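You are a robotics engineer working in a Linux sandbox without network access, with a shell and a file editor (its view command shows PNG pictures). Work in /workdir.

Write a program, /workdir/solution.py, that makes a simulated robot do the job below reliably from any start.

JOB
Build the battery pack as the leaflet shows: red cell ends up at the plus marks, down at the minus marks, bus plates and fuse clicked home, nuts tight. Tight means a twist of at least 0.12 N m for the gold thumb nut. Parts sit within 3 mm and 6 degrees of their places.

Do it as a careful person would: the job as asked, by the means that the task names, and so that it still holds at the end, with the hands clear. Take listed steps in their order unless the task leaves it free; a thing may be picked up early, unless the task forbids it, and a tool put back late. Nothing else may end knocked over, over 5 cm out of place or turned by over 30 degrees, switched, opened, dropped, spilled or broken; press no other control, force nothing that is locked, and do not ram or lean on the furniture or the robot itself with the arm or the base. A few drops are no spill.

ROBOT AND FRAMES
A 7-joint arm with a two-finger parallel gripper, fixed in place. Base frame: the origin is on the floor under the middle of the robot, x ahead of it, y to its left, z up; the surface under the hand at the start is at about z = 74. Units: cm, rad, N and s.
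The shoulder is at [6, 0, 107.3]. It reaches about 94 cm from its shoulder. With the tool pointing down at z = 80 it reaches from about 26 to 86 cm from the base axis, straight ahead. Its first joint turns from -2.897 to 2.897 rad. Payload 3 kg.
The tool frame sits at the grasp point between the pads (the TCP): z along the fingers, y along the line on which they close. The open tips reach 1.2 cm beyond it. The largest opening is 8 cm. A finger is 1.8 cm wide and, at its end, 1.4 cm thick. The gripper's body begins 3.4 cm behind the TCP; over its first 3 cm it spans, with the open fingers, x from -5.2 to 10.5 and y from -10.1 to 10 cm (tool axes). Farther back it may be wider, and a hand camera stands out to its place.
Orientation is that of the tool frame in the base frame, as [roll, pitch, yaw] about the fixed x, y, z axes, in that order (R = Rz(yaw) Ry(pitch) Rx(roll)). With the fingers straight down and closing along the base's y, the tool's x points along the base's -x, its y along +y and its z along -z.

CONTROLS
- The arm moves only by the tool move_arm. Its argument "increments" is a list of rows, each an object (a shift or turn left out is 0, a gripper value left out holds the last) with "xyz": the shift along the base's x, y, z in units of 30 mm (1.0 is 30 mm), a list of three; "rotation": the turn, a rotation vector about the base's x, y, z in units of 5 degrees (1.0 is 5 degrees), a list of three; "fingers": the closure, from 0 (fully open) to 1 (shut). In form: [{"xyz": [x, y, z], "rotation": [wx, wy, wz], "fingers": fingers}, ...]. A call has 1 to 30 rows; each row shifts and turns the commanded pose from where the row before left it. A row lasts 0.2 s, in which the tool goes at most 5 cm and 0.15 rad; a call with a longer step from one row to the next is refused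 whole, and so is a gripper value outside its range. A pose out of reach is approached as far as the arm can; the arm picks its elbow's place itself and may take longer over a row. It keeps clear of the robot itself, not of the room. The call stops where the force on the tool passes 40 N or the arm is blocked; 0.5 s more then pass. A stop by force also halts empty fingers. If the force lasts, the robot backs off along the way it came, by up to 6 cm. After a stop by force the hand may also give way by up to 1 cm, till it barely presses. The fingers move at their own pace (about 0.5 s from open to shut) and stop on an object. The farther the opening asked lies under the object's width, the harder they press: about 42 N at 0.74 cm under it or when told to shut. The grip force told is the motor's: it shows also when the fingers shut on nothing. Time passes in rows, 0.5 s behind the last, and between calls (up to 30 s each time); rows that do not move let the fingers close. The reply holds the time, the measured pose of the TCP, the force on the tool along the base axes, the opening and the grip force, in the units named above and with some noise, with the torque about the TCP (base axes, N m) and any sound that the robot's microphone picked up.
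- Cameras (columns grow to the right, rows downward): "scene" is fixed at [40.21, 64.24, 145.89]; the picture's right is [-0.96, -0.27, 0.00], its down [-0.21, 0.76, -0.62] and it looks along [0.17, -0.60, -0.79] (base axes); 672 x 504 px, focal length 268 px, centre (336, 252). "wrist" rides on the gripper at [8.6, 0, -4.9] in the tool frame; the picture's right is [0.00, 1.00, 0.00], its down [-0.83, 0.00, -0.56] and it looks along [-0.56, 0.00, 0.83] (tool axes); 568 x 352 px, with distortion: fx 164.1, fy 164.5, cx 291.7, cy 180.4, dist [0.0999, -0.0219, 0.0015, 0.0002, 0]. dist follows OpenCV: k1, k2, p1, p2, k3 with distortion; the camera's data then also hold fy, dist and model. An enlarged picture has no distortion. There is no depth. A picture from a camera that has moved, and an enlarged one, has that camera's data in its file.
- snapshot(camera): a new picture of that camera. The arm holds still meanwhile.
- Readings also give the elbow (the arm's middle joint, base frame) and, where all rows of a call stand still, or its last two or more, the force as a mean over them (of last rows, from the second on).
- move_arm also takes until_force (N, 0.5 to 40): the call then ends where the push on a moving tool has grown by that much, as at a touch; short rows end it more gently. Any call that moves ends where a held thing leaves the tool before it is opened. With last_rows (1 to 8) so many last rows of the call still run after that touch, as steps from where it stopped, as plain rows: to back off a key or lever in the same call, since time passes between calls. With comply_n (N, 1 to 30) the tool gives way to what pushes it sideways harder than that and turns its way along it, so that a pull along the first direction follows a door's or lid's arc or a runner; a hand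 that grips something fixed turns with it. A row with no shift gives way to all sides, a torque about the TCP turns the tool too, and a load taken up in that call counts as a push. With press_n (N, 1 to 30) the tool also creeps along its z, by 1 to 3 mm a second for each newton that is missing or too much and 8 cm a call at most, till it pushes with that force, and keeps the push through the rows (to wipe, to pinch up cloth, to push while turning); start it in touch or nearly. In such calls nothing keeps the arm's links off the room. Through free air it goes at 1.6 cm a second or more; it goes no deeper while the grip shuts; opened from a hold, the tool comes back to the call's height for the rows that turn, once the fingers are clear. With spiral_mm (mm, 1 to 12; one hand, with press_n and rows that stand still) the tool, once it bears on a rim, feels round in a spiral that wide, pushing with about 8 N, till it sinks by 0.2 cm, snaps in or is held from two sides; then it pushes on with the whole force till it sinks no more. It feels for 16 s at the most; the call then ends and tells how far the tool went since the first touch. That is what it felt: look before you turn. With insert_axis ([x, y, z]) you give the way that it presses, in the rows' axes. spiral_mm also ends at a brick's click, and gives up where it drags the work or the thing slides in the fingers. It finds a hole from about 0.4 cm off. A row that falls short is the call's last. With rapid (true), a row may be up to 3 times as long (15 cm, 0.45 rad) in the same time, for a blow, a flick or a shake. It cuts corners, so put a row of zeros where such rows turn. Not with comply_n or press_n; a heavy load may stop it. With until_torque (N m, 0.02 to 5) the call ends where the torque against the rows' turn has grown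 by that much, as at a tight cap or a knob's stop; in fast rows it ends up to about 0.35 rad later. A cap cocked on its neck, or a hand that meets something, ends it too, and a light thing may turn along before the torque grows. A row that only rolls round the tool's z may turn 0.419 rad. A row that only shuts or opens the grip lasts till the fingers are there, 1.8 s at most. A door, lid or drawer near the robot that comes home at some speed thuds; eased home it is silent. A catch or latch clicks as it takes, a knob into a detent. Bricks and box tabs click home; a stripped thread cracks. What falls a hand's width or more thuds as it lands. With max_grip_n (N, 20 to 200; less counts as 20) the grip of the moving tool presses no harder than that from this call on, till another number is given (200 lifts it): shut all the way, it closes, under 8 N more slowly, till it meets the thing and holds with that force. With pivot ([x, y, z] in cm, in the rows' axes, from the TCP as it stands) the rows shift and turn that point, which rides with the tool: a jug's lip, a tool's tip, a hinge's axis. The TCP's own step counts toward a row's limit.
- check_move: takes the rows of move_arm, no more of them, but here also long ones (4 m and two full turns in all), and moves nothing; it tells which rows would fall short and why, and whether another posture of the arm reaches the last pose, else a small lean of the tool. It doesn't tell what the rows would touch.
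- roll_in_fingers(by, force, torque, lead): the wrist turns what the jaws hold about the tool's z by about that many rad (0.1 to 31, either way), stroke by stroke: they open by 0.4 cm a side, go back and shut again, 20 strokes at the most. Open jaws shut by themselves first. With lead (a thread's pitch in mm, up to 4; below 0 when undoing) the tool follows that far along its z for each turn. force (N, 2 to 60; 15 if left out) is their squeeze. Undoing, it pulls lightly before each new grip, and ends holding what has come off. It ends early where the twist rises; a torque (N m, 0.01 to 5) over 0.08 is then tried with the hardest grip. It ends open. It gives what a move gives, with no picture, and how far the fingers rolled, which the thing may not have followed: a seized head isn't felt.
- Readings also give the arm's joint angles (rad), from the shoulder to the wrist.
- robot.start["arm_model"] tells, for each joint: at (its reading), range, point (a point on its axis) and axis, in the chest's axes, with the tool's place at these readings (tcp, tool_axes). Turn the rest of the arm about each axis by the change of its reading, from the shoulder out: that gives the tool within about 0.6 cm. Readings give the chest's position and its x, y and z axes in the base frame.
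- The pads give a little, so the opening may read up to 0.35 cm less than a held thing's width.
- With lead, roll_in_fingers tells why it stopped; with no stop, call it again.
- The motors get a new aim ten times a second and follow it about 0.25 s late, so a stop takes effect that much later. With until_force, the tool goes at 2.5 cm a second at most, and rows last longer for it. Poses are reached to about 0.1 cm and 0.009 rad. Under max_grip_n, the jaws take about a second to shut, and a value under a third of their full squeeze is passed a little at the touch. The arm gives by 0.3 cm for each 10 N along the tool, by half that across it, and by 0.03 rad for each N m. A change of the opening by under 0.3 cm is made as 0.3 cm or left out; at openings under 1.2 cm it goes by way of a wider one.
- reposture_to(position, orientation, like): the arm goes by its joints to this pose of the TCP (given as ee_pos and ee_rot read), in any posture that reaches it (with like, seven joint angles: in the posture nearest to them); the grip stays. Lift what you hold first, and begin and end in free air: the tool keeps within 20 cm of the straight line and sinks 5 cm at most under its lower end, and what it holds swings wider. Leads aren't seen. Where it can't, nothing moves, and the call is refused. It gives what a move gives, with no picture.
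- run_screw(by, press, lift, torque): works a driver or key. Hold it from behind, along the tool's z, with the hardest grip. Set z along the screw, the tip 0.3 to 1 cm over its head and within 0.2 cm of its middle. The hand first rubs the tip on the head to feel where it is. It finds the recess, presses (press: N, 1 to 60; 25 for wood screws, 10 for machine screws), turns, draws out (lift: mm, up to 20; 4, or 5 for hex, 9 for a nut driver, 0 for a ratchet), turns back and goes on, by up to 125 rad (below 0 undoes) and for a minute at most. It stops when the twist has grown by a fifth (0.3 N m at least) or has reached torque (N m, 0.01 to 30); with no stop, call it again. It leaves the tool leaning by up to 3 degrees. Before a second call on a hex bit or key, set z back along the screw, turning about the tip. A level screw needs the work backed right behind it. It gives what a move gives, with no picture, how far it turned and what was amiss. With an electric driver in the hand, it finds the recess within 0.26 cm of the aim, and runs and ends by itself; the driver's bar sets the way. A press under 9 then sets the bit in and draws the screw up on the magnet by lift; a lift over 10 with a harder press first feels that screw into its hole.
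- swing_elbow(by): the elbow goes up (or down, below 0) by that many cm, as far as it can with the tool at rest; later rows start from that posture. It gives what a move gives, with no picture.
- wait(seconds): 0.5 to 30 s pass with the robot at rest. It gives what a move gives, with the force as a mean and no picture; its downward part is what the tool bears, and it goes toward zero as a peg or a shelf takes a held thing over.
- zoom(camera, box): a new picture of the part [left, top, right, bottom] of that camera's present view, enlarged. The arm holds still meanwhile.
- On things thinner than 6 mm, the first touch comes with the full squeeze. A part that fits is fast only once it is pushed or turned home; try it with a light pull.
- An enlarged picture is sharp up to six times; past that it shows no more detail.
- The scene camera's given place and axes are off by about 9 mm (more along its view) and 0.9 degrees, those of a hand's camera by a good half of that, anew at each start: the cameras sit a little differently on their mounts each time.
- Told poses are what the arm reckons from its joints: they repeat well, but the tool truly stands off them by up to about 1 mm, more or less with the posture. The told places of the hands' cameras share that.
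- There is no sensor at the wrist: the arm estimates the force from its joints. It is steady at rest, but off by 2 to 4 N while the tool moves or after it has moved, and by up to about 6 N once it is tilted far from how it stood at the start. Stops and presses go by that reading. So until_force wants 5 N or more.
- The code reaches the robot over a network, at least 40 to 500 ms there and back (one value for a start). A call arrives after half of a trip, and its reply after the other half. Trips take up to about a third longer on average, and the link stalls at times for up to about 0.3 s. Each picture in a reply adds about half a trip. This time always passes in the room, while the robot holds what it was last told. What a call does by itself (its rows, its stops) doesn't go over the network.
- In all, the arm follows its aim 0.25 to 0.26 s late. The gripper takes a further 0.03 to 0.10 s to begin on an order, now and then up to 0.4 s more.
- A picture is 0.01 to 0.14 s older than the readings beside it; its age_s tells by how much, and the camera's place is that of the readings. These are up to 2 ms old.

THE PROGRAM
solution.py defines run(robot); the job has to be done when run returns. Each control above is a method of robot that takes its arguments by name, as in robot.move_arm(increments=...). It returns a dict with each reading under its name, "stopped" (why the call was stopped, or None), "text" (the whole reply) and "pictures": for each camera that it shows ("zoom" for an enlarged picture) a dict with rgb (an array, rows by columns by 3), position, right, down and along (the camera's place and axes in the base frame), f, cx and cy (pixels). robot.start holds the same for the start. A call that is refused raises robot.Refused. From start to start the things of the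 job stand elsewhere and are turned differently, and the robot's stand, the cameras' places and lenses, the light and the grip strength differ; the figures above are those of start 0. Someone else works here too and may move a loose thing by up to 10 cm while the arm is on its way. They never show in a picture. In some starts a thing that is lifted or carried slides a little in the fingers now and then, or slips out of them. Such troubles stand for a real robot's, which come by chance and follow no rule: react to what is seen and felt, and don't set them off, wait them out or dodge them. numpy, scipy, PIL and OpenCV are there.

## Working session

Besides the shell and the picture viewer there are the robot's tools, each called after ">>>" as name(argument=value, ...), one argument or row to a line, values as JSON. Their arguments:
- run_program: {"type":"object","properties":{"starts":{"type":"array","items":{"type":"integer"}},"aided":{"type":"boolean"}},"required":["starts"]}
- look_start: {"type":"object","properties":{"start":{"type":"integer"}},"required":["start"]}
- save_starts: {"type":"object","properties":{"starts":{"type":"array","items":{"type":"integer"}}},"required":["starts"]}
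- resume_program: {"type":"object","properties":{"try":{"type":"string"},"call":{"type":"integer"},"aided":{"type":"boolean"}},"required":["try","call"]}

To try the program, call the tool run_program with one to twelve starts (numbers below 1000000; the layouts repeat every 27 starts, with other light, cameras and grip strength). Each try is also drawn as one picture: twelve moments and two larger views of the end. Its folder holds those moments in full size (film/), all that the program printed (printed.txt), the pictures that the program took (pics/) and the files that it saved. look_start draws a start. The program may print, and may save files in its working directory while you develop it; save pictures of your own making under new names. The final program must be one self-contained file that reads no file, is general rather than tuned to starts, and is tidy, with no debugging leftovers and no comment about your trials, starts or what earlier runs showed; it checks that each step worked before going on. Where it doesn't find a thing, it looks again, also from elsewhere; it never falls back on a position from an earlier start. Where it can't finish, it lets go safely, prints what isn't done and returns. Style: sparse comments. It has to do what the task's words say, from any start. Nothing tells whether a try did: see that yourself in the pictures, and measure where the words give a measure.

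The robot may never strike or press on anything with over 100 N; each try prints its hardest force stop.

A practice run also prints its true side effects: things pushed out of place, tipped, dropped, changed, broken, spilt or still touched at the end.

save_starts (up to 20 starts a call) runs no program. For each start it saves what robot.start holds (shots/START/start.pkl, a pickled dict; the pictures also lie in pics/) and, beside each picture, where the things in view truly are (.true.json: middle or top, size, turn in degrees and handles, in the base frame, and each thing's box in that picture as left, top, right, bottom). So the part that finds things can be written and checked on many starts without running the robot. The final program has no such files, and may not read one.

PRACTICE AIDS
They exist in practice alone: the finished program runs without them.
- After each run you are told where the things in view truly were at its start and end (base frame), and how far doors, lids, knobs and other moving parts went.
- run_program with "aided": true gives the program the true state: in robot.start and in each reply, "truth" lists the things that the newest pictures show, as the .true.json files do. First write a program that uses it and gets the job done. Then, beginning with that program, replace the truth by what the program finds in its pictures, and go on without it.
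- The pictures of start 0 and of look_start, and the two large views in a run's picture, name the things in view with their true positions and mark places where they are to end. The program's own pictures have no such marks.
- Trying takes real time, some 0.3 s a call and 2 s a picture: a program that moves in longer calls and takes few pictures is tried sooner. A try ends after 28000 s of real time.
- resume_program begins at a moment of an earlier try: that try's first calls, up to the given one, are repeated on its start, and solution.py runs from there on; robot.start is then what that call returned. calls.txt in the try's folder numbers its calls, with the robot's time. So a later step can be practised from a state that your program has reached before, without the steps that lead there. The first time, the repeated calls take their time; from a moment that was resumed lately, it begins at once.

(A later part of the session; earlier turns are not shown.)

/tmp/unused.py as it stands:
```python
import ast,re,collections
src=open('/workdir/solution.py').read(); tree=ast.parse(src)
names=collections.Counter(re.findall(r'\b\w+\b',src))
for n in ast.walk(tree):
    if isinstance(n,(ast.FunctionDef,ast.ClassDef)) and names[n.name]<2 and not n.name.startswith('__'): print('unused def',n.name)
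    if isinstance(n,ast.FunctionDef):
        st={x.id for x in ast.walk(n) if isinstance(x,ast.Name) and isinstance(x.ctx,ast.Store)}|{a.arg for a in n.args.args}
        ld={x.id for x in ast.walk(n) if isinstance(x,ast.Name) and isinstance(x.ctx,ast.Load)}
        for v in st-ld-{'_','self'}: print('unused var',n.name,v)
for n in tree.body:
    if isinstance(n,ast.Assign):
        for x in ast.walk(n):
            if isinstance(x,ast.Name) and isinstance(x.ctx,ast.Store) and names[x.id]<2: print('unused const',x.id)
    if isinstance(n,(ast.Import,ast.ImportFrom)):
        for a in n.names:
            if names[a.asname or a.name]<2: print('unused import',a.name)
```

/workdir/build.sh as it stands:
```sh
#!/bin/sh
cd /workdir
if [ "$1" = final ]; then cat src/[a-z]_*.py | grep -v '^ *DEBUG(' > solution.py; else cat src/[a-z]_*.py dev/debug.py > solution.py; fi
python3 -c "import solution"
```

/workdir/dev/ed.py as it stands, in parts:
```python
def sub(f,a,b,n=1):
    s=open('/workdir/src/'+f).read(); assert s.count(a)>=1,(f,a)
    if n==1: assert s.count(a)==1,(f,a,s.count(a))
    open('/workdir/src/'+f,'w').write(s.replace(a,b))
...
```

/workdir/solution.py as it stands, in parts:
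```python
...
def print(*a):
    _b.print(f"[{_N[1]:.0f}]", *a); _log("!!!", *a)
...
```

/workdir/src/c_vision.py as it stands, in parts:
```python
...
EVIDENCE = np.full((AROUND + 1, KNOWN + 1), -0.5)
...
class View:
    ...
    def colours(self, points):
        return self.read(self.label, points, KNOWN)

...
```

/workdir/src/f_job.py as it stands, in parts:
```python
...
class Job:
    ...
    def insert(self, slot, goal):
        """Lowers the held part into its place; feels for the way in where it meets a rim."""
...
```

```bash
cd /workdir && cat src/e_arm.py src/f_job.py | head -480
```

```text
# ---------------------------------------------------------------- the arm

BENCH_Z = 74.0
HIGH = BENCH_Z + 34
PLAIN = -0.3, 0, 2.4, 0, 1.05, 0        # the joints after the first, with the elbow up and the fingers down


class Setback(Exception):
    """A step went wrong; it may be tried again after a fresh look."""


class Arm:
    def __init__(self, robot):
        self.robot = robot
        self.state = robot.start
        self.clicks = 0

    @property
    def T(self):
        return pose(self.state["ee_pos"], Rotation.from_euler("xyz", self.state["ee_rot"]).as_rotvec())

    @property
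    def opening(self):
        return self.state["gripper_width"]

    def ask(self, name, **arguments):
        try:
            return getattr(self.robot, name)(**arguments)
        except self.robot.Refused as refusal:
            raise Setback(refusal) from None

    def call(self, name, **arguments):
        self.state = self.ask(name, **arguments)
        heard = [row for row in self.state["text"].splitlines() if row.startswith("heard")]
        self.clicks += any(word in row for row in heard for word in ("snap", "click"))
        stopped = self.state["stopped"] or ""
        DEBUG(name, self.state, arguments)
        if "left the tool" in stopped:
            raise Setback("the part left the fingers")
        return stopped

    @staticmethod
    def rows(poses):
        return [{"xyz": ((B - A)[:3, 3] / 3).tolist(), "rotation": (np.degrees(rotvec(B @ inv(A))) / 5).tolist()}
                for A, B in zip(poses, poses[1:])]

    @staticmethod
    def paced(poses, step, ease):
        """The way through the poses in steps of a row's length, eased in and out."""
        moves = [(B[:3, 3] - A[:3, 3], rotvec(B @ inv(A))) for A, B in zip(poses, poses[1:])]
        run = np.r_[0, np.cumsum([max(norm(d) / step, norm(r) / 0.125, 1e-6) for d, r in moves])]
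        sizes = np.ones(int(np.ceil(run[-1])))
        if ease and run[-1] > 0.5:
            sizes = np.r_[0.3, 0.6, sizes[1:], 0.6, 0.3]
        result = [poses[0]]
        for s in np.cumsum(sizes) / sizes.sum() * run[-1]:
            k = min(np.searchsorted(run, s, "right"), len(moves)) - 1
            share = (s - run[k]) / (run[k + 1] - run[k])
            T = pose(turn=share * moves[k][1]) @ poses[k]
            T[:3, 3] = poses[k][:3, 3] + share * moves[k][0]
            result.append(T)
        return result

    def follow(self, legs, step=3.5, **options):
        """Moves along each leg in turn. Returns why it stopped, if it did."""
        rows = [row for leg in legs for row in self.rows(self.paced(leg, step, not options))]
        size = int(np.ceil(len(rows) / np.ceil(len(rows) / 30)))
        for k in range(0, len(rows), size):
            stopped = self.call("move_arm", increments=rows[k:k + size], **options)
            if stopped:
                return stopped
        return ""

    def go(self, T, step=3.5):
        if self.follow([[self.T, T]], step):
            raise Setback("the arm was stopped")

    def travel(self, route, step=3.5):
        if self.follow([route[:2], route[1:-1], route[-2:]], step):
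            raise Setback("the arm was stopped")
        if norm((self.T - route[-1])[:3, 3]) > 1.5 or norm(rotvec(self.T @ inv(route[-1]))) > 0.08:
            raise Setback("the arm fell short")

    def reaches(self, route):
        poses = route[:1] + route[1:-1][::len(route) // 14 + 1] + route[-2:]
        return "would fall short" not in self.ask("check_move", increments=self.rows(poses))

    def straighten(self):
        """Brings the arm back to its plain posture, high over the bench."""
        azimuth = to_polar(self.T)[1]
        T = from_polar((45, azimuth, HIGH, 0, 0, 0))
        with suppress(Setback):
            self.follow([[self.T, shift(z=max(HIGH - self.T[2, 3], 0.1)) @ self.T]])
            self.call("reposture_to", position=T[:3, 3].tolist(), like=[azimuth, *PLAIN],
                      orientation=Rotation.from_matrix(T[:3, :3]).as_euler("xyz").tolist())

    @property
    def twisted(self):
        return abs(self.state["joint angles"][2]) > 0.7

    def settle(self, T, tolerance=0.04):
        for _ in range(6):
            now = self.T
            off, turn = (T - now)[:3, 3], rotvec(T @ inv(now))
            if norm(off[:2]) < tolerance and abs(off[2]) < 0.2 and norm(turn) < 0.15 * tolerance:
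                return
            gain = 1.0 if norm(off) > 0.3 else 0.75
            aim = pose(turn=gain * turn) @ now
            aim[:3, 3] = now[:3, 3] + gain * off
            self.go(aim, 1.5)

    def rise(self, distance, step=2.0):
        self.go(shift(z=distance) @ self.T, step)

    def lower(self, z, force=8, step=0.4):
        """Goes straight down to a height or till it touches; tells whether it touched."""
        now = self.T
        if self.follow([[now, shift(z=z - now[2, 3]) @ now]], step, until_force=force):
            return True
        # Held up without a stop, the arm would spring down once the fingers open.
        short = self.T[2, 3] - z
        if short > 0.25:
            self.rise(short)
        return short > 0.25

    def descend(self, z):
        """Goes down to a height and tells whether it got there. The felt force can mislead, so it tries twice."""
        return any(not self.lower(z) or self.T[2, 3] < z + 0.35 for _ in range(2))

    def feel(self, force, reach):
        """Presses down and feels round for a hole."""
        self.call("move_arm", increments=[{}] * 3, press_n=force, spiral_mm=reach, insert_axis=[0, 0, -1])

    def grip(self, opening):
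        self.call("move_arm", increments=[{"fingers": float(np.clip(1 - opening / 8, 0, 1))}])

    def picture(self, box):
        return self.ask("zoom", camera="wrist", box=[int(b) for b in box])["pictures"]["zoom"]


# ---------------------------------------------------------------- the job

SEARCH_BOX, SURVEY_BOX = (100, 0, 480, 235), (112, 4, 472, 226)
STOCK = {CELL: 8, SPACER: 1, PLATE: 2, LID: 1, NUT: 2, FUSE: 1}
# The heights at which a part may land on the pack, by what went in last.
DECKS = {HOLDER: (RIM_Z,), CELL: (RIM_Z, 7.9), SPACER: (7.9, 8.45), PLATE: (8.1,),
         LID: (9.58, FUSE_Z), NUT: (9.58, FUSE_Z)}


@dataclass(eq=False)
class Slot:
    """A place in the pack, in the holder's frame."""
    name: str
    shape: Shape
    T: np.ndarray
    entry: float            # how far above its seat the part first meets the pack
    setbacks: int = 0
    tried: bool = False
    clicks: int = 0         # those heard before the part went in
    tight: bool = False
    done: bool = False


def slots():
    """The places of the pack in the leaflet's order."""
    result = []
    for red_up in (True, False):
        for x, y in product(COLUMNS[not red_up::2], (1.25, -1.25)):
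            T = shift(x, y, CELL_Z + 3.5) @ spin(x=0 if red_up else PI)
            result.append(Slot(f"red-{'up' if red_up else 'down'} cell at ({x}, {y})", CELL, T, RIM_Z - CELL_Z))
    result.append(Slot("spacer", SPACER, shift(z=SPACER_Z), POST_Z - SPACER_Z))
    result += [Slot(f"bus plate {k + 1}", PLATE, shift(x, 0, PLATE_Z), 0.6) for k, x in enumerate(PEGS)]
    result.append(Slot("lid", LID, shift(z=LID_Z), POST_Z - LID_Z))
    result += [Slot(f"nut {k + 1}", NUT, shift(x, 0, NUT_Z), POST_Z - NUT_Z) for k, x in enumerate(POSTS)]
    result.append(Slot("fuse", FUSE, shift(SOCKET, 0, FUSE_Z), 1.25))
    return result


def faces(thing, T):
    """Whether a thing stands the same way up as the pose."""
    return thing.T[:3, 2] @ T[:3, 2] > 0.8


class Job:
    def __init__(self, robot):
        self.arm = Arm(robot)
        self.lens = robot.start["pictures"]["wrist"]
        self.mount = np.eye(4)
        self.wood = None
        self.holder = None
        self.slots = slots()
        self.fixtures, self.loose = [], []
        self.spots = []
        self.held = None        # the shape and grasp of what is in the fingers
        self.stale = True

    # -- what is known

    @property
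    def bench(self):
        return self.holder.T[2, 3]

    def seat(self, slot):
        return self.holder.T @ slot.T

    def pack(self):
        return [self.holder] + [Thing(s.shape, self.seat(s)) for s in self.slots if s.done]

    def things(self, without=None):
        return [t for t in self.pack() + self.fixtures + self.loose if t is not without]

    def visible(self, without=None):
        """The things of known looks, less the plates once the lid is on."""
        covered = any(s.done and s.shape is LID for s in self.slots)
        return [t for t in self.things(without) if t.shape.colours and not (covered and t.shape is PLATE)]

    def neighbours(self, thing):
        return [t for t in self.visible(thing) if apart(t.T, thing.T) < 22]

    def room(self, without=None):
        return Room(self.holder.T[:3, 3], self.things(without))

    def hand(self):
        return fingers(self.arm.T, self.arm.opening)

    def in_hand(self):
        shape, grasp = self.held
        return Thing(shape, self.arm.T @ grasp.held)

    # -- moving about

    def route(self, start, goal, room, held):
        load = np.zeros((0, 3))
        if held:
            load = place(held[1].held, np.vstack([skin(s, 0.7) for s in held[0].solids]))
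        return room.route(start, goal, self.arm.opening, load)

    def travel(self, goal, room=None):
        room = room or self.room()
        route = self.route(self.arm.T, goal, room, self.held)
        if route and not self.arm.reaches(route):
            self.arm.straighten()
            route = self.route(self.arm.T, goal, room, self.held)
        if route is None:
            raise Setback("no free way for the hand")
        self.arm.travel(route, 3.0 if self.held else 4.0)

    # -- looking

    def view(self, box):
        view = View(self.arm.picture(box), self.wood, self.mount)
        view.explain(self.hand(), range(KNOWN))
        return view

    def zoom(self, points, pad):
        """An enlarged picture of some points and what is round them."""
        q = place(inv(self.arm.T @ CAMERA @ self.mount), points)
        q = (q[:, None] + level(ring(0, 0, pad, 8), 0)).reshape(-1, 3)
        xy = q[:, :2] / np.maximum(q[:, 2:], 1)
        r2 = np.minimum((xy ** 2).sum(1, keepdims=True), 2.5)
        k1, k2 = self.lens["dist"][:2]
        uv = xy * (1 + k1 * r2 + k2 * r2 ** 2) * self.lens["f"] + (self.lens["cx"], self.lens["cy"])
        size = np.array(self.lens["rgb"].shape[1::-1])
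        half = size * np.clip((np.ptp(uv, axis=0) / size).max(), 1 / 5, 0.75) / 2
        middle = np.clip((uv.min(0) + uv.max(0)) / 2, half, size - half)
        return self.view(np.r_[middle - half, middle + half])

    def look_at(self, thing, like, others, distance):
        """Goes to a pose, turned much like a given one, with a clear view of a thing."""
        room = self.room()
        points = thing.middle + 0.8 * (thing.corners - thing.middle)
        points = points[points[:, 2] > thing.middle[2] - 0.5]
        options = []
        for yaw, lean, far in product(np.arange(12) * PI / 6, (0, -0.3, -0.55, 0.3), (distance, distance + 5)):
            T = tool(thing.middle, heading(-like[:2, 0]) + yaw, lean) @ shift(0.8, 0, -far)
            eye = place(T, CAMERA[:3, 3])
            steep = np.arctan2(norm((eye - thing.middle)[:2]), eye[2] - thing.middle[2])
            cost = strain(T) + norm(rotvec(T @ inv(like))) + 12 * max(0.4 - steep, 0) + 0.1 * far
            if cost < np.inf:
                options.append((cost, T, eye))
        best = (np.inf, None)
        for cost, T, eye in sorted(options, key=lambda o: o[0]):
            if cost < best[0] and room.cost(T, 8, 8) < np.inf:
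                best = min(best, (cost + 8 * hidden(points, eye, others, 0.1).mean(), T), key=lambda b: b[0])
        if best[1] is None:
            raise Setback(f"no place to look at the {thing.shape.name} from")
        self.travel(best[1], room)
        return self.zoom(thing.corners, 1.5)

    def find_holder(self):
        """Sweeps the bench for the holder, then calibrates the camera on it."""
        arm = self.arm
        scene = arm.robot.start["pictures"]["scene"]
        ahead = scene["position"] + scene["along"] * (BENCH_Z - scene["position"][2]) / scene["along"][2]
        first = heading(ahead[:2] - SHOULDER[:2])
        for radius, turn in product((46, 58, 52), (0, 0.6, -0.6, 1.2, -1.2, 1.8, -1.8)):
            try:
                if abs(first + turn) < 2 and self.spot_holder(from_polar((radius, first + turn, HIGH, 0, 0, 0))):
                    return True
            except Setback as setback:
                print(setback)
                arm.straighten()
        return False

    def spot_holder(self, T):
        self.arm.grip(8)
        self.glide(T)
        picture = self.arm.picture(SEARCH_BOX)
        self.wood = wood_colour(picture["rgb"])
        if self.wood is None:
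            return False
        self.holder = find_holder(View(picture, self.wood, self.mount), BENCH_Z)
        return self.holder is not None and self.calibrate()

    def glide(self, goal):
        """A move well above the bench."""
        a, b = to_polar(self.arm.T), to_polar(goal)
        across = [from_polar(np.r_[p[:2], max(a[2], b[2]), p[3:]]) for p in np.linspace(a, b, 12)]
        self.arm.travel([self.arm.T, *across, goal], 4.0)

    def calibrate(self):
        views = []
        ahead = heading(self.holder.T[:2, 3] - SHOULDER[:2])
        for turn, side in ((0, 7), (0, -7), (-1.4, 0), (1.57, 0), (3.0, 0)):
            T = tool(self.holder.T[:3, 3] + 19 * UP, ahead + turn) @ shift(y=side)
            self.glide(T)
            views.append(self.zoom(place(self.holder.T, level(rect(0, 0, 7, 2.7), 4)), 3.5))
        result = calibrate(self.holder, views)
        if result is None:
            return False
        mount, holder, jig = result
        red = plus_columns(holder, views) > 0.3
        if red[1]:
            holder.T, red = holder.T @ spin(z=PI), red[::-1]
        if list(red) != [True, False, True, False]:
            return False
        self.mount, self.holder, self.fixtures = mount, holder, [jig]
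        self.wood = np.median([w for w in (self.wood, *(v.wood for v in views)) if w is not None], axis=0)
        self.touch_post()
        return True

    def touch_post(self):
        """Ties the heights that the camera sees to those that the fingers feel."""
        arm = self.arm
        tip = place(self.holder.T, (POSTS[0], 0, POST_Z))
        arm.grip(0)
        self.glide(tool(tip + (TIP + 2) * UP, heading(tip[:2] - SHOULDER[:2])) @ shift(y=0.5))
        if arm.lower(tip[2] + TIP - 1.5, 6, 0.15):
            error = arm.T[2, 3] + 0.03 - TIP - tip[2]
            DEBUG("touch", error)
            self.mount = inv(CAMERA) @ shift(z=-error) @ CAMERA @ self.mount
            for thing in (self.holder, *self.fixtures):
                thing.T = shift(z=error) @ thing.T
        arm.rise(4)

    def survey(self, wide=False):
        """Finds all that is not yet in the pack."""
        centre = self.holder.T[:3, 3]
        ahead = self.holder.T[:3, 1] * np.sign(self.holder.T[:2, 1] @ (centre - SHOULDER)[:2])
        frame = pose(centre, (0, 0, heading(ahead)))
        sides = (-45, -27, -9, 9, 27, 45) if wide else (-27, -9, 9, 27)
        if self.arm.twisted:
            self.arm.straighten()
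        self.arm.grip(8)
        views = []
        for k, u in enumerate((-15, -3, 9)):
            for v in sides[::(-1) ** k]:
                for back in range(0, 30, 3):
                    T = tool(place(frame, (u - back, v, 23 + 2 * wide)), heading(ahead) + 0.3 * wide)
                    if strain(T) < np.inf:
                        self.travel(T)
                        views.append(self.view(SURVEY_BOX))
                        break
        self.read_survey(views, frame, wide)

    def read_survey(self, views, frame, wide):
        ahead = frame[:3, 0]
        grid = bench_grid(frame, (-28, 36), (-58, 58) if wide else (-44, 44), 0.35)
        bare = np.uint8(sum(v.read(v.bare, grid, False) for v in views) > 1)
        shut = np.zeros(grid.shape[:2], np.uint8)
        blobs = backdrop(views, grid, (grid - frame[:3, 3]) @ ahead > 16)
        self.fixtures = [t for t in self.fixtures if t.shape in (JIG, TRAY, STAND) or not blobs]
        for blob in blobs:
            foot = cv2.convexHull(grid[blob][:, :2].astype(np.float32))[:, 0]
            top = [level(foot + 15 * ahead[:2] + s * frame[:2, 1], self.bench + 30) for s in (-3, 3)]
            wall = Solid(np.vstack([level(foot, self.bench), level(foot, self.bench + 1), *top]))
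            self.fixtures.append(Thing(Shape("leaflet", [wall], [], []), np.eye(4)))
            cv2.fillConvexPoly(shut, cv2.convexHull(np.argwhere(blob)[:, ::-1].astype(np.int32)), 1)
        shut = cv2.dilate(shut, np.ones((7, 5))) > 0
        self.loose = []
        for thing, view in product(self.visible(), views):
            view.explain(thing, [RED] * (thing is self.holder))
        deck = bench_grid(self.holder.T, (-7, 7), (-3.5, 3.5), 0.35)
        decks = [(deck + (height - 0.4) * UP, None) for height in DECKS[self.pack()[-1].shape]]
        for group in ((TRAY,), (CELL,), (LID,), (PLATE, FUSE), (SPACER,), (STAND,), (NUT,), (FUSE,)):
            self.seek(group, views, [(grid, shut)] + decks * (group[0] in STOCK))
        clear = cv2.distanceTransform(np.pad(bare, 1), cv2.DIST_L2, 5)[1:-1, 1:-1] * 0.35
        self.spots = [(grid[i, j], clear[i, j]) for i, j in np.argwhere(clear > 3.5) if i % 9 == 0 and j % 9 == 0]
        self.stale = False
        DEBUG("survey", self, views)

    def missing(self, shape):
        return STOCK.get(shape, 1) - sum(t.shape is shape for t in self.things())

    def seek(self, shapes, views, grids):
        for thing in detect({shape: self.missing(shape) for shape in shapes}, views, grids, self.visible()):
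            (self.loose if thing.shape in STOCK else self.fixtures).append(thing)

    def relook(self, thing, like):
        """Checks from close by that a loose thing is where it was, and refines its pose."""
        self.arm.grip(8)
        others = self.neighbours(thing)
        view = self.look_at(thing, like, others, 9 + 0.8 * thing.shape.radius)
        for other in others:
            view.explain(other)
        others.append(self.hand())
        guesses = [colour_search(thing, [view], (0.8, 0.8, 0, 0, 0, 0.15)), thing]
        if thing.shape is NUT:
            floor = thing.corners[:, 2].min() - floor_under(thing.middle, others) if self.on_pack(thing) else self.bench
            grid = bench_grid(shift(*thing.middle[:2], floor), (-3, 3), (-3, 3), 0.2)
            guesses += [t for t, _ in candidates(NUT, [view], grid, 1, others)]

        def refit(guess):
            return refine(guess, [view], resting_spread(guess), others, reaches=(12, 8, 6, 4, 3, 2))

        jitter = np.sign(resting_spread(thing)) * (0.5, 0.5, 0, 0, 0, 0.1)
        fitted, support = retried(max(map(refit, guesses), key=support_of), 0.72, pose(thing.middle), jitter, refit)
        DEBUG("relook", view, fitted, support, colour_merit(fitted, [view]), thing, others)
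        if support < (0.45 if colour_merit(fitted, [view]) > 0 else 0.65):
            raise Setback(f"the {thing.shape.name} is no longer where it was seen")
        thing.T = fitted.T

    def still_there(self, thing):
        """A last look at a thing from just above it."""
        view = self.zoom(thing.corners, 0.7)
        others = [self.hand()] + self.neighbours(thing)
        if len(view.edge_samples(thing, others)) < 25:
            return True
        fitted, support = refine(thing, [view], resting_spread(thing), others, reaches=(16, 10, 6, 4, 3, 2))
        DEBUG("near", view, fitted, support, colours_agree(thing, view, others), thing, others)
        return apart(fitted.T, thing.T) < 0.4 and support > (0.35 if colours_agree(thing, view, others) else 0.5)

    def measure_held(self):
        """Finds how the part really sits in the fingers."""
        shape, grasp = self.held
        T, thing = self.arm.T, self.in_hand()
        if abs(self.arm.opening - grasp.width + 0.08) > 0.4:
            raise Setback(f"the {shape.name} is not properly in the fingers")
        view = self.zoom(thing.corners, 0.7)
        others = [self.hand()] + self.neighbours(thing)
        points, colours = probes_of(thing)
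        shown = (colours != AROUND) & (view.colours(points) != KNOWN) & ~hidden(points, view.eye, others[1:], 0.1)
        # A part that slides does so downward, or it swings about the line between the pads.
        frame = pose(T[:3, 3], (0, 0, heading(T[:2, 1]) - PI / 2))
        guesses = [thing, edge_search(thing, view, others, frame, (0, 0.12, 0.3, 0, 0.03, 0))]
        for reach in (0, 0.6) if shown.any() else ():
            step = hunt(lambda P, s: EVIDENCE[colours[shown], view.colours(P)].sum(1) - 3 * abs(s).sum(1),
                        points[shown], frame, (reach, 0, 0.9, 0, 0.35, 0))
            guesses.append(Thing(shape, moved(thing.T, frame, step)))
        wide, fits = (20, 14, 9, 6, 4, 3, 2), []
        long = shape in (SPACER, LID)

        def refit(guess, reaches=wide, across=0.02, twist=0.005 * long):
            return refine(guess, [view], (across, 0.01, 0.1, twist, 0.02, twist), others, frame, reaches)

        for guess, reaches, across in product(guesses, (wide[3:], wide), (0, 0.02)):
            fit = refit(guess, reaches, across)
            ahead, aside = abs((fit[0].middle - thing.middle) @ frame[:3, :2]) * (not long)
            doubt = min(1.5 * ahead, 0.2) + 2 * max(aside - 0.15, 0) + 0.03 * (guess is not thing)
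            fits.append((fit, fit[1] - doubt))
        fitted, support = retried(max(fits, key=support_of)[0], 0.6, frame, (0.3, 0, 0.4, 0, 0.3, 0), refit)
        refit_freely = partial(refit, twist=0.02)
        twisted = retried(refit_freely(fitted), 0.6, frame, (0.3, 0, 0.4, 0.1, 0.3, 0.1), refit_freely)
        if twisted[1] > support + 0.1:
            fitted, support = twisted
        enough = 0.55
        if shape is FUSE:
            # Its blades mirror the bench and its depth shows poorly; the grasp tells more unless it has slid.
```

```bash
cd /workdir && cat src/e_arm.py src/f_job.py | tail -n +480
```

```text
            # Its blades mirror the bench and its depth shows poorly; the grasp tells more unless it has slid.
            enough = 0.45
            kept = refine(thing, [view], (0.05, 0, 0.1, 0, 0.02, 0), others, thing.T, wide[2:])
            if kept[1] > max(support - 0.22, 0.7 * support, enough):
                fitted, support = kept
        DEBUG("held", view, fitted, support, T, grasp, others)
        if support > enough:
            grasp.held = inv(T) @ fitted.T
        return support > enough

    def view_pack(self, turn):
        """A picture of the pack from one side, and what may hide it there."""
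        self.arm.grip(8)
        azimuth = heading(self.holder.T[:2, 3] - SHOULDER[:2])
        across = self.holder.T[:3, 1] * np.sign(np.cos(heading(self.holder.T[:2, 1]) - azimuth))
        self.travel(tool(place(self.holder.T, (0, 0, 19)), heading(across) + turn) @ shift(x=1.5))
        view = self.zoom(place(self.holder.T, np.vstack([level(rect(0, 0, 7, 2.7), z) for z in (2, 12)])), 0.8)
        return view, [self.hand()] + [t for t in self.loose if apart(t.T, self.holder.T) < 15]

    def inspect(self, slot):
        """Looks at the pack and updates its pose. Returns the slot's part, if it is there."""
        for turn in (0, 0.9, -0.9):
            view, others = self.view_pack(turn)
            pack = Thing(joined(self.pack(), self.holder.T), self.holder.T)
            part = Thing(slot.shape, self.seat(slot))
            pack, support = refine(pack, [view], (0.1, 0.1, 0, 0, 0, 0.02), others + [part])
            DEBUG("pack", view, pack, support, self.holder, others)
            if support > 0.5:
                self.holder.T = pack.T
            others += self.pack()
            seat, fits = self.seat(slot), []
            if slot.shape is CELL:
                foot = pose(seat[:3, 3] - 3.5 * UP)
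                play = (0.01, 0.01, 0, 0.02, 0.02, 0)
                fits.append(refine(Thing(CELL, seat), [view], play, others, foot, (9, 6, 4, 3, 2)))
            else:
                play = (0.01, 0.01, 0.2, 0.01, 0.01, 0.02 * (slot.shape.fold > 0))
                for height in np.arange(0, slot.entry + 0.1, 0.3):
                    fits.append(refine(Thing(slot.shape, shift(z=height) @ seat), [view], play, others))
            fits = [(t, s) for t, s in fits if apart(t.T, seat) < 0.3 and colours_agree(t, view, others)] or fits[:1]
            found, support = max(fits, key=lambda fit: fit[1] - 0.03 * (fit[0].T - seat)[2, 3])
            DEBUG("part", view, found, support, (found.T - seat)[:3, 3], others, colours_agree(found, view, others))
            if support > 0.6 and apart(found.T, seat) < 0.3 and colours_agree(found, view, others):
                return found
        return None

    # -- handling

    def goals(self, slot):
        """Poses at which the slot's part may be let go, with their costs."""
        goals = [(T, 0) for T in turned(self.seat(slot), slot.shape.fold)]
        if slot.shape is CELL:
            goals += [(shift(z=1.85) @ T, 3) for T, _ in goals]
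        if slot.shape in (NUT, FUSE):
            goals = [(shift(z=0.45) @ T, 0) for T, _ in goals]
        return goals

    def open_spots(self, thing):
        """A few places on bare bench with room for a thing and the hand, with their costs."""
        scored = []
        for spot, clear in self.spots:
            gaps = [norm((t.corners - spot)[:, :2], axis=1).min() for t in self.things(thing)]
            gap = min(clear + 2, *gaps) - thing.shape.radius * (thing.shape is not CELL)
            radius, away = (norm((spot - p)[:2]) for p in (SHOULDER, self.holder.T[:3, 3]))
            if gap > 3 and clear > thing.shape.radius:
                cost = 0.35 * max(11 - gap, 0) + 0.12 * max(abs(radius - 54) - 10, 0) + 0.12 * max(away - 28, 0)
                scored.append((cost + 0.03 * norm(spot - thing.middle) + RANDOM.uniform(0, 0.5), spot))
        chosen = []
        for cost, spot in sorted(scored, key=lambda s: s[0]):
            if len(chosen) < 4 and all(norm(spot - other) > 10 for _, other in chosen):
                chosen.append((cost, spot))
        return chosen

    def resting_places(self, thing, rest, wanted):
        """Poses on bare bench for a thing, with their costs."""
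        square = heading(self.holder.T[:2, 0])
        upright = abs(rest[2, 2]) > 0.5
        round_ = thing.shape.fold == 0
        tips = (0, -0.33, 0.33) if thing.shape is NUT else (0,)
        goals = [(pose(spot + 1.5 * abs(tip) * UP, (0, 0, square + k * PI / 6)) @ spin(y=tip) @ rest,
                  cost + 6 * abs(tip) + (0 if upright and round_ else 0.7 * (k % 3 > 0)))
                 for (cost, spot), k, tip in product(self.open_spots(thing), range(12), tips)]
        if upright:
            return goals
        # A thing on its side will be fetched with the fingers leaning steeply toward its foot.
        room, sign = self.room(thing), -1 if wanted[2, 2] < -0.5 else 1
        result = []
        for T, cost in goals:
            fetch = tool((*place(T, (0, 0, 1.4 * sign))[:2], self.bench + 1.75), heading(sign * T[:2, 2]), 0.82)
            cost += 2 * room.cost(fetch, 2.1, 4.2)
            result += [(rolled, cost) for rolled in turned(T, thing.shape.fold) if cost < np.inf]
        return result

    def choose(self, thing, goals, room, worst):
        """The best grasp (of the worst rank allowed or better) and landing that the arm can really reach."""
        choices = [grasp for grasp in grasps(thing, room) if grasp.rank <= worst]
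        for cost, grasp, T, goal in plans(choices, goals, room)[:8]:
            there = self.route(self.arm.T, grasp.T, room, None)
            onward = self.route(grasp.T, T, room, (thing.shape, grasp))
            if there and onward and all(map(self.arm.reaches, (there, there[:-2:6] + there[-2:] + onward[1:]))):
                return cost, grasp, T, goal
        return None

    def pick(self, thing, goals, worst=ROUGH):
        """Picks a thing up for one of the goals; returns that goal."""
        arm, room = self.arm, self.room(thing)
        if arm.twisted:
            arm.straighten()
        plan = self.choose(thing, goals, room, worst)
        for _ in range(2):
            if plan:
                self.relook(thing, plan[1].T)
                plan = self.choose(thing, goals, room, worst)
            if plan is None:
                return None
            _, grasp, _, goal = plan
            DEBUG("plan", thing, plan)
            near = shift(z=max(thing.corners[:, 2].max() - grasp.T[2, 3] + TIP + 0.3, 0) + 0.7) @ grasp.T
            arm.grip(grasp.opening)
            self.travel(near, room)
            arm.settle(near, 0.1)
            if self.still_there(thing):
                break
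            arm.rise(3)
        else:
            raise Setback(f"the {thing.shape.name} is not between the fingers")
        if not arm.descend(grasp.T[2, 3]):
            raise Setback(f"the fingers met something above the {thing.shape.name}")
        if arm.state["stopped"]:
            arm.rise(0.1)
        now = arm.T
        # Squeezed hard, the tips of the fuse's blades would lodge in a pad.
        arm.grip(grasp.width - 0.2 if thing.shape is FUSE and grasp.width > 3 else 0)
        self.loose.remove(thing)
        if not grasp.width - 0.5 < arm.opening < grasp.span + 0.3:
            arm.grip(grasp.opening)
            raise Setback(f"the fingers did not close on the {thing.shape.name}")
        if arm.opening > grasp.width + 0.2:
            grasp.width, grasp.held = arm.opening + 0.08, inv(grasp.T) @ thing.T
        grasp.held = inv(grasp.T) @ shift(z=grasp.T[2, 3] - now[2, 3]) @ grasp.T @ grasp.held
        self.held = thing.shape, grasp
        arm.rise(2.2, 0.8)
        self.measure_held()
        return goal

    def line_up(self, goal, height, room):
        """Brings the held part to a height over its goal, and corrects for how it sits."""
        arm, (shape, grasp) = self.arm, self.held
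        hover = max(height + 0.8, np.ptp(place(goal, shape.corners)[:, 2]) + 0.8)
        T = goal @ inv(grasp.held)
        for _ in range(3):
            self.travel(shift(z=hover) @ T, room)
            before = self.in_hand().corners
            if not self.measure_held():
                raise Setback(f"can't make out the {shape.name} in the fingers")
            T = goal @ inv(grasp.held)
            if room.cost(shift(z=height) @ T, grasp.width, grasp.width) == np.inf:
                raise Setback(f"the {shape.name} has turned too far in the fingers")
            if abs(self.in_hand().corners - before).max() < 0.5:
                break
        arm.settle(shift(z=hover) @ T, 0.1)
        if not arm.descend(T[2, 3] + height):
            raise Setback(f"something is in the way of the {shape.name}")
        arm.settle(shift(z=height) @ T)
        return T

    def let_go(self, rise=3.0):
        self.arm.grip(self.held[1].width + RELEASE)
        self.held = None
        self.arm.rise(rise, 1.2)

    def put_down(self, goal):
        shape, room = self.held[0], self.room()
        T = self.line_up(goal, 1.0, room)
        if not self.arm.lower(T[2, 3] - 0.5, 6, 0.25) or self.arm.T[2, 3] > T[2, 3] + 0.6:
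            raise Setback(f"the {shape.name} did not come to rest as expected")
        self.arm.rise(0.05)
        thing = Thing(shape, goal)
        self.let_go(max(thing.corners[:, 2].max() - T[2, 3], 0) + 2.5)
        self.loose.append(thing)
        self.stale |= shape is NUT or not self.still_there(thing)

    def move_aside(self, thing, wanted):
        """Puts a thing on bare bench: the wanted way up if it can, else as it is or on its side."""
        rests = sorted(thing.shape.rests, key=lambda rest: abs(rest[2, 2] - wanted[2, 2]))
        for rest in rests[:2]:
            goal = self.pick(thing, self.resting_places(thing, rest, wanted))
            if goal is not None:
                self.put_down(goal)
                return True
        return False

    def blockers(self, thing):
        """The fewest loose things that stand in the way of grasping a thing."""
        centre = self.holder.T[:3, 3]
        rooms = [(t, Room(centre, [t])) for t in self.neighbours(thing) if t in self.loose]
        options = [(grasp.cost, [t for t, room in rooms if room.cost(grasp.T, grasp.width, grasp.opening) == np.inf])
                   for grasp in grasps(thing, Room(centre, self.pack() + self.fixtures))[:40]]
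        return min(options, key=lambda o: o[0] + 3 * len(o[1]), default=(0, []))[1]

    def free(self, thing, wanted, depth=2):
        """Moves a thing aside, or else one that is in the way of it."""
        if self.move_aside(thing, wanted):
            return True
        return depth > 0 and any(self.free(t, t.T, depth - 1) for t in self.blockers(thing))

    def insert(self, slot, goal):
        """Lowers the held part into its place; feels for the way in where it meets a rim."""
        arm = self.arm
        short = goal[2, 3] - self.seat(slot)[2, 3]
        enough = {CELL: slot.entry - 0.6, PLATE: 0.3, NUT: 0.68, FUSE: 0.8}.get(slot.shape, 0.35)
        slot.tried, slot.clicks = True, arm.clicks
        for _ in range(2):
            T = self.line_up(goal, slot.entry - short + 0.6, self.room())
            seat = T[2, 3] - short
            arm.lower(T[2, 3] if short and slot.shape is not NUT else seat - 0.4, 8, 0.25)
            if arm.T[2, 3] - seat > enough:
                DEBUG("blocked", arm.T[2, 3] - seat)
                arm.feel(10, 3)
                if arm.T[2, 3] - seat > enough:
                    arm.lower(T[2, 3], 12, 0.25)
            if -0.5 < arm.T[2, 3] - seat <= enough and apart(arm.T, T) < 0.5:
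                break
            if slot.shape in (SPACER, LID):
                # Canted on a post it would lift the holder, unless it is first let settle.
                arm.grip(arm.opening + 0.5)
                arm.grip(0)
            arm.rise(seat + slot.entry + 0.6 - arm.T[2, 3], 1.0)
        else:
            raise Setback(f"the {slot.shape.name} does not go in")
        DEBUG("in", arm.T[2, 3] - seat)
        if slot.shape is NUT:
            return self.tighten(slot)
        if slot.shape is PLATE:
            arm.lower(seat - 2, 27, 0.1)
            DEBUG("pressed", arm.T[2, 3] - seat)
            arm.rise(0.05)
        self.let_go()

    def over(self, slot, height):
        """The best upright pose of the hand over a slot."""
        room, seat = self.room(), self.seat(slot)
        poses = [tool(seat[:3, 3] + height * UP, heading(seat[:2, 0]) + k * PI / 2) for k in range(4)]
        return min(poses, key=lambda T: room.cost(T, self.arm.opening, self.arm.opening) + abs(to_polar(T)[3] - 0.5))

    def press_home(self, slot, force):
        arm = self.arm
        top = slot.shape.corners[:, 2].max() + TIP
        T = self.over(slot, top + slot.entry + 1)
        self.travel(shift(z=1.5) @ T)
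        arm.grip(0)
        arm.settle(T, 0.1)
        arm.lower(self.seat(slot)[2, 3] + top - 2.5, force if slot.shape in (PLATE, FUSE) else 15, 0.1)
        DEBUG("pressed home", arm.T[2, 3] - self.seat(slot)[2, 3] - top)
        arm.rise(3)

    def tighten(self, slot):
        arm = self.arm
        T = self.over(slot, 0.5 + 0.3 + TIP)
        if not self.held or tilt(arm.T @ DOWN) > 0.03:
            if self.held:
                self.let_go(2)
            arm.grip(3)
            self.travel(shift(z=2) @ T)
            arm.settle(shift(z=2) @ T)
            arm.lower(T[2, 3])
        self.held = None
        for _ in range(5):
            arm.call("roll_in_fingers", by=31, force=15, torque=0.2, lead=0.8)
            text = arm.state["text"]
            if "rose to the torque" in text or "hold nothing" in text:
                break
        DEBUG("tight", arm.T[2, 3] - self.seat(slot)[2, 3] - TIP)
        arm.grip(3)
        arm.rise(3)
        slot.tight = "rose to the torque" in text

    def fast(self, slot):
        """Whether the slot's part has clicked home or is tight, if it is of a kind that must."""
        return self.arm.clicks > slot.clicks if slot.shape in (PLATE, FUSE) else slot.tight or slot.shape is not NUT

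    def finish(self, slot):
        """Checks that the slot's part is in its place, and makes it fast where it is not yet."""
        for force in (23, 28, 33, None):
            part = self.inspect(slot)
            if part is None:
                return False
            height = (part.T - self.seat(slot))[2, 3]
            slot.done = height < 0.27 and self.fast(slot)
            if slot.done:
                return True
            if force and slot.shape is NUT:
                self.tighten(slot)
            elif force:
                self.press_home(slot, force)
        if slot.shape is NUT or self.arm.clicks > slot.clicks:
            raise Setback("it does not go home")
        slot.tried = False
        self.loose.append(part)
        return True

    def fill(self, slot, worst):
        """One go at a slot: fetches a part for it and fits it, or makes one fit to be fetched."""
        if slot.tried and self.finish(slot):
            return
        slot.tried = slot.tight = False
        if self.stale:
            self.survey(wide=slot.setbacks % 3 == 2)
        seat = self.seat(slot)
        if self.missing(slot.shape) and not any(t.shape is slot.shape and faces(t, seat) for t in self.loose):
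            self.survey(wide=True)
        for thing in self.loose:
            if thing.shape is not slot.shape and self.on_pack(thing) and self.free(thing, np.eye(4)):
                return
        parts = sorted((t for t in self.loose if t.shape is slot.shape), key=lambda t: apart(t.T, seat))
        if not parts:
            raise Setback(f"no {slot.shape.name} in sight")
        ready = [t for t in parts if faces(t, seat) or slot.shape is not CELL]
        if self.on_pack(parts[0]):
            parts, ready = parts[:1], [t for t in ready if t is parts[0]]
        for thing in ready:
            goal = self.pick(thing, self.goals(slot), worst)
            if goal is not None:
                self.insert(slot, goal)
                if not self.finish(slot):
                    raise Setback("it is not in its place")
                return
        for thing in ready + sorted((t for t in parts if t not in ready), key=standing):
            if self.free(thing, seat):
                return
        raise Setback(f"no way to take hold of a {slot.shape.name}")

    def on_pack(self, thing):
        return (abs(place(inv(self.holder.T), thing.middle)[:2]) < (7, 3.5)).all()

    def set_aside(self):
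        """Carries what is in the fingers to bare bench, as near to a pose of rest as the hand can hold it."""
        arm, thing, room, grasp = self.arm, self.in_hand(), self.room(), self.held[1]
        arm.rise(max(self.bench + 12 - thing.corners[:, 2].min(), 0.5))
        options = [(50, shift(z=2.5) @ grasp.T)]
        for (cost, spot), yaw, lean in product(self.open_spots(thing), np.arange(12) * PI / 6, LEANS):
            T = tool((0, 0, 0), yaw, lean)
            load = Thing(thing.shape, T @ grasp.held)
            lowest = min(load.corners[:, 2].min(), place(T, finger_skin(grasp.width))[:, 2].min())
            T[:3, 3] = spot - (*load.middle[:2], lowest - 0.1)
            tipped = min(abs(tilt(load.T) - tilt(rest)) for rest in thing.shape.rests)
            options.append((cost + 20 * tipped + room.cost(T, grasp.width, grasp.width + RELEASE), shift(z=1.5) @ T))
        for cost, T in sorted(options, key=lambda o: o[0])[:12]:
            route = cost < np.inf and self.route(arm.T, T, room, self.held)
            if route and arm.reaches(route):
                return arm.travel(route, 3.0)

    def recover(self):
        """Gets the hand empty and clear after a setback."""
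        arm = self.arm
        for step in (self.set_aside, lambda: arm.lower(self.bench)):
            if self.held and arm.opening > 0.4:
                with suppress(Setback):
                    step()
        self.stale, self.held = True, None
        with suppress(Setback):
            arm.grip(arm.opening + RELEASE)
            arm.rise(max(self.bench + 16 - arm.T[2, 3], 1))

    def cornered(self, thing):
        """Whether a part will be hard to fetch once the pack has grown."""
        k = max(k for k, slot in enumerate(self.slots) if slot.shape is thing.shape)
        pack = [self.holder] + [Thing(s.shape, self.seat(s)) for s in self.slots[:k]]
        later = [t for t in self.loose if t.shape is not CELL and t is not thing
                 and any(t.shape is s.shape for s in self.slots[k:])]
        choices = grasps(thing, Room(self.holder.T[:3, 3], pack + self.fixtures + later))
        return not any(grasp.rank == FIRM and grasp.cost < 6 for grasp in choices)

    def make_ready(self, thing):
        """Stands up a lying cell or moves a part out of a tight corner; tells whether it moved anything."""
        if thing.shape is not CELL:
            return self.cornered(thing) and self.free(thing, thing.T)
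        red_up = sum(t.shape is CELL and t.T[2, 2] > 0.8 for t in self.loose) < 4
        return not standing(thing) and self.free(thing, spin(x=0 if red_up else PI), 2 * self.cornered(thing))

    def prepare(self):
        """Sorts the parts out while the holder is still low."""
        for _ in range(12):
            try:
                if self.stale:
                    self.survey()
                if not any(self.make_ready(thing) for thing in list(self.loose)):
                    return
            except Setback as setback:
                print(setback)
                self.recover()

    def assemble(self):
        for slot in self.slots:
            DEBUG("slot", self, slot)
            for attempt in range(25):
                try:
                    if not slot.done and slot.setbacks < 9:
                        self.fill(slot, AWKWARD if attempt % 3 == 2 else FIRM)
                except Setback as setback:
                    print(f"{slot.name}: {setback}")
                    slot.setbacks += 1
                    self.recover()
            if not slot.done:
                return


def run(robot):
    job = Job(robot)
    if job.find_holder():
        job.prepare()
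        job.assemble()
    left = [slot.name for slot in job.slots if not slot.done]
    print("Not done: " + "; ".join(left) if left else "The pack is built.")
```

```bash
cd /workdir && ./build.sh final && awk 'length>120' solution.py | wc -l; python3 /tmp/unused.py; grep -c DEBUG solution.py; wc -l solution.py; grep -n "open(\|pickle\|import " solution.py; grep -n "#" solution.py | cut -c1-160; cp solution.py dev/final_v3.py; ls dev/resume.txt dev/drop.txt
```

```text
1
0
1928 solution.py
5:from contextlib import suppress
6:from dataclasses import dataclass, field
7:from functools import partial
8:from itertools import product
10:import cv2
11:import numpy as np
12:from numpy.linalg import inv, norm
13:from scipy.optimize import least_squares
14:from scipy.spatial import ConvexHull
15:from scipy.spatial.transform import Rotation
21:# ---------------------------------------------------------------- geometry
103:# An edge is an array of samples, each a point and a direction.
131:# ---------------------------------------------------------------- the parts
141:# Heights over the bench of the holder, the fuse's stand and the parts' undersides in the pack.
151:    probes: list                                  # (colour, points), main colour first
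152:    rods: list = field(default_factory=list)      # (x, y, r, z0, z1, samples)
154:    fold: int = 1                                 # symmetry about z; 0 is round
306:# ---------------------------------------------------------------- vision
309:# What the colour of a pixel (column) says for a probe of a model (row).
313:EVIDENCE[[WOOD, ORANGE, GOLD], BRIGHT] = 1.0, 0.0, 0.0      # overexposed, these look alike
363:        # Seen from straight above, level faces glare and lose their colour.
651:    # A poor fit is taken only when fresh searches have brought no good one.
762:# ---------------------------------------------------------------- the hand and its room
928:# A firm grasp is fit for inserting a part, an awkward one at need, a rough one only for moving it aside.
937:    span: float             # its width where the jaws meet it askew
939:    held: np.ndarray        # the thing in the tool's frame
995:PLAYS = (1.3, 0), (0.7, 0.5), (0.35, 1.5)       # how much wider than a part the fingers open, and the cost
1000:    # The jaws square up a flat-sided thing that they meet a little askew.
1053:# ---------------------------------------------------------------- the arm
1057:PLAIN = -0.3, 0, 2.4, 0, 1.05, 0        # the joints after the first, with the elbow up and the fingers down
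1171:        # Held up without a stop, the arm would spring down once the fingers open.
1192:# ---------------------------------------------------------------- the job
1196:# The heights at which a part may land on the pack, by what went in last.
1207:    entry: float            # how far above its seat the part first meets the pack
1210:    clicks: int = 0         # those heard before the part went in
1245:        self.held = None        # the shape and grasp of what is in the fingers
1248:    # -- what is known
1281:    # -- moving about
1299:    # -- looking
1500:        # A part that slides does so downward, or it swings about the line between the pads.
1525:            # Its blades mirror the bench and its depth shows poorly; the grasp tells more unless it has slid.
1568:    # -- handling
1606:        # A thing on its side will be fetched with the fingers leaning steeply toward its foot.
1652:        # Squeezed hard, the tips of the fuse's blades would lodge in a pad.
1744:                # Canted on a post it would lift the holder, unless it is first let settle.ls: cannot access 'dev/resume.txt': No such file or directory
ls: cannot access 'dev/drop.txt': No such file or directory
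```

```bash
cd /workdir && awk 'length>120 {print FNR": "length": "$0}' solution.py; sed -n 1,20p solution.py; cat /tmp/unused.py | head -30; python3 -m pyflakes solution.py 2>&1 | head
```

```text
607: 123:             hits = (EVIDENCE[shape.colours[0], seen] > 0).sum(0) - upright * (EVIDENCE[shape.colours[0], seen] < -1).sum(0)
"""Builds the battery pack: cells, spacer, bus plates, lid, thumb nuts, fuse.

Lengths are in cm, angles in rad; poses are 4x4 matrices in the base frame.
"""
from contextlib import suppress
from dataclasses import dataclass, field
from functools import partial
from itertools import product

import cv2
import numpy as np
from numpy.linalg import inv, norm
from scipy.optimize import least_squares
from scipy.spatial import ConvexHull
from scipy.spatial.transform import Rotation

PI = np.pi
UP = np.array([0.0, 0.0, 1.0])


import ast,re,collections
src=open('/workdir/solution.py').read(); tree=ast.parse(src)
names=collections.Counter(re.findall(r'\b\w+\b',src))
for n in ast.walk(tree):
    if isinstance(n,(ast.FunctionDef,ast.ClassDef)) and names[n.name]<2 and not n.name.startswith('__'): print('unused def',n.name)
    if isinstance(n,ast.FunctionDef):
        st={x.id for x in ast.walk(n) if isinstance(x,ast.Name) and isinstance(x.ctx,ast.Store)}|{a.arg for a in n.args.args}
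        ld={x.id for x in ast.walk(n) if isinstance(x,ast.Name) and isinstance(x.ctx,ast.Load)}
        for v in st-ld-{'_','self'}: print('unused var',n.name,v)
for n in tree.body:
    if isinstance(n,ast.Assign):
        for x in ast.walk(n):
            if isinstance(x,ast.Name) and isinstance(x.ctx,ast.Store) and names[x.id]<2: print('unused const',x.id)
    if isinstance(n,(ast.Import,ast.ImportFrom)):
        for a in n.names:
            if names[a.asname or a.name]<2: print('unused import',a.name)
python3.13: No module named pyflakes
```

```bash
cd /workdir && sed -n 595,615p solution.py; grep -n "upright \* (EVIDENCE" src/*.py
```

```text
def candidates(shape, views, grid, most, known=(), shut=None):
    """Poses on the bench that the colours suggest for a shape, each with the views that show it."""
    spacing = norm(grid[0, 1] - grid[0, 0])
    found = []
    for rest in shape.rests + [shift(z=STAND_Z)] * (shape is FUSE):
        points, colours = probes_of(Thing(shape, rest))
        points = points[colours == shape.colours[0]]
        upright = shape.fold == 0 and abs(rest[2, 2]) > 0.5
        votes = 0
        for z in np.percentile(points[:, 2], (15, 50, 85)):
            seen = np.array([v.colours(grid + z * UP) for v in views])
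            hits = (EVIDENCE[shape.colours[0], seen] > 0).sum(0) - upright * (EVIDENCE[shape.colours[0], seen] < -1).sum(0)
            votes = votes + np.maximum(hits, 0) / np.maximum((seen != KNOWN).sum(0), 1) / 3
        if shut is not None:
            votes[shut] = 0
        widths = 0.35 * np.ptp(points[:, :2], axis=0).min(), 1.5 * shape.radius
        votes = np.subtract(*(cv2.GaussianBlur(votes, (0, 0), w / spacing) for w in widths))
        for _ in range(most):
            peak = np.unravel_index(votes.argmax(), votes.shape)
            if votes[peak] < 0.1:
src/c_vision.py:304:            hits = (EVIDENCE[shape.colours[0], seen] > 0).sum(0) - upright * (EVIDENCE[shape.colours[0], seen] < -1).sum(0)
```

```bash
cd /workdir && cat dev/ed.py && python3 - <<'E'
import sys; sys.path.insert(0,'dev')
from ed import *
sub('c_vision.py',"""            hits = (EVIDENCE[shape.colours[0], seen] > 0).sum(0) - upright * (EVIDENCE[shape.colours[0], seen] < -1).sum(0)
""","""            evidence = EVIDENCE[shape.colours[0], seen]
            hits = (evidence > 0).sum(0) - upright * (evidence < -1).sum(0)
""")
sub('e_arm.py','''    """A step went wrong; it may be tried again after a fresh look."""

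''','''    """A step went wrong; it may be tried again after a fresh look."""


TROUBLES = Setback, ValueError          # a fit to a poor picture may end in the latter

''')
E
sed -i 's/except Setback as setback:/except TROUBLES as setback:/' src/f_job.py; grep -n "TROUBLES" src/*; sed -n 1,20p src/e_arm.py
```

```text
def sub(f,a,b,n=1):
    s=open('/workdir/src/'+f).read(); assert s.count(a)>=1,(f,a)
    if n==1: assert s.count(a)==1,(f,a,s.count(a))
    open('/workdir/src/'+f,'w').write(s.replace(a,b))
def between(f,a,b,new):
    s=open('/workdir/src/'+f).read(); i=s.index(a); j=s.index(b,i+1) if b else len(s)
    open('/workdir/src/'+f,'w').write(s[:i]+new+s[j:])
src/e_arm.py:14:TROUBLES = Setback, ValueError          # a fit to a poor picture may end in the latter
src/f_job.py:162:            except TROUBLES as setback:
src/f_job.py:728:            except TROUBLES as setback:
src/f_job.py:739:                except TROUBLES as setback:


# ---------------------------------------------------------------- the arm

BENCH_Z = 74.0
HIGH = BENCH_Z + 34
PLAIN = -0.3, 0, 2.4, 0, 1.05, 0        # the joints after the first, with the elbow up and the fingers down


class Setback(Exception):
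    """A step went wrong; it may be tried again after a fresh look."""


TROUBLES = Setback, ValueError          # a fit to a poor picture may end in the latter


class Arm:
    def __init__(self, robot):
        self.robot = robot
        self.state = robot.start
```

```bash
cd /workdir && python3 - <<'E'
import sys; sys.path.insert(0,'dev')
from ed import *
sub('f_job.py',"""                with suppress(Setback):
                    step()""","""                with suppress(*TROUBLES):
                    step()""")
E
./build.sh final && awk 'length>120' solution.py | wc -l; python3 /tmp/unused.py; grep -c DEBUG solution.py; cp solution.py dev/final_v3.py; python3 -c "print([(n,n%27) for n in range(200,228)])"
```

```text
0
0
[(200, 11), (201, 12), (202, 13), (203, 14), (204, 15), (205, 16), (206, 17), (207, 18), (208, 19), (209, 20), (210, 21), (211, 22), (212, 23), (213, 24), (214, 25), (215, 26), (216, 0), (217, 1), (218, 2), (219, 3), (220, 4), (221, 5), (222, 6), (223, 7), (224, 8), (225, 9), (226, 10), (227, 11)]
```

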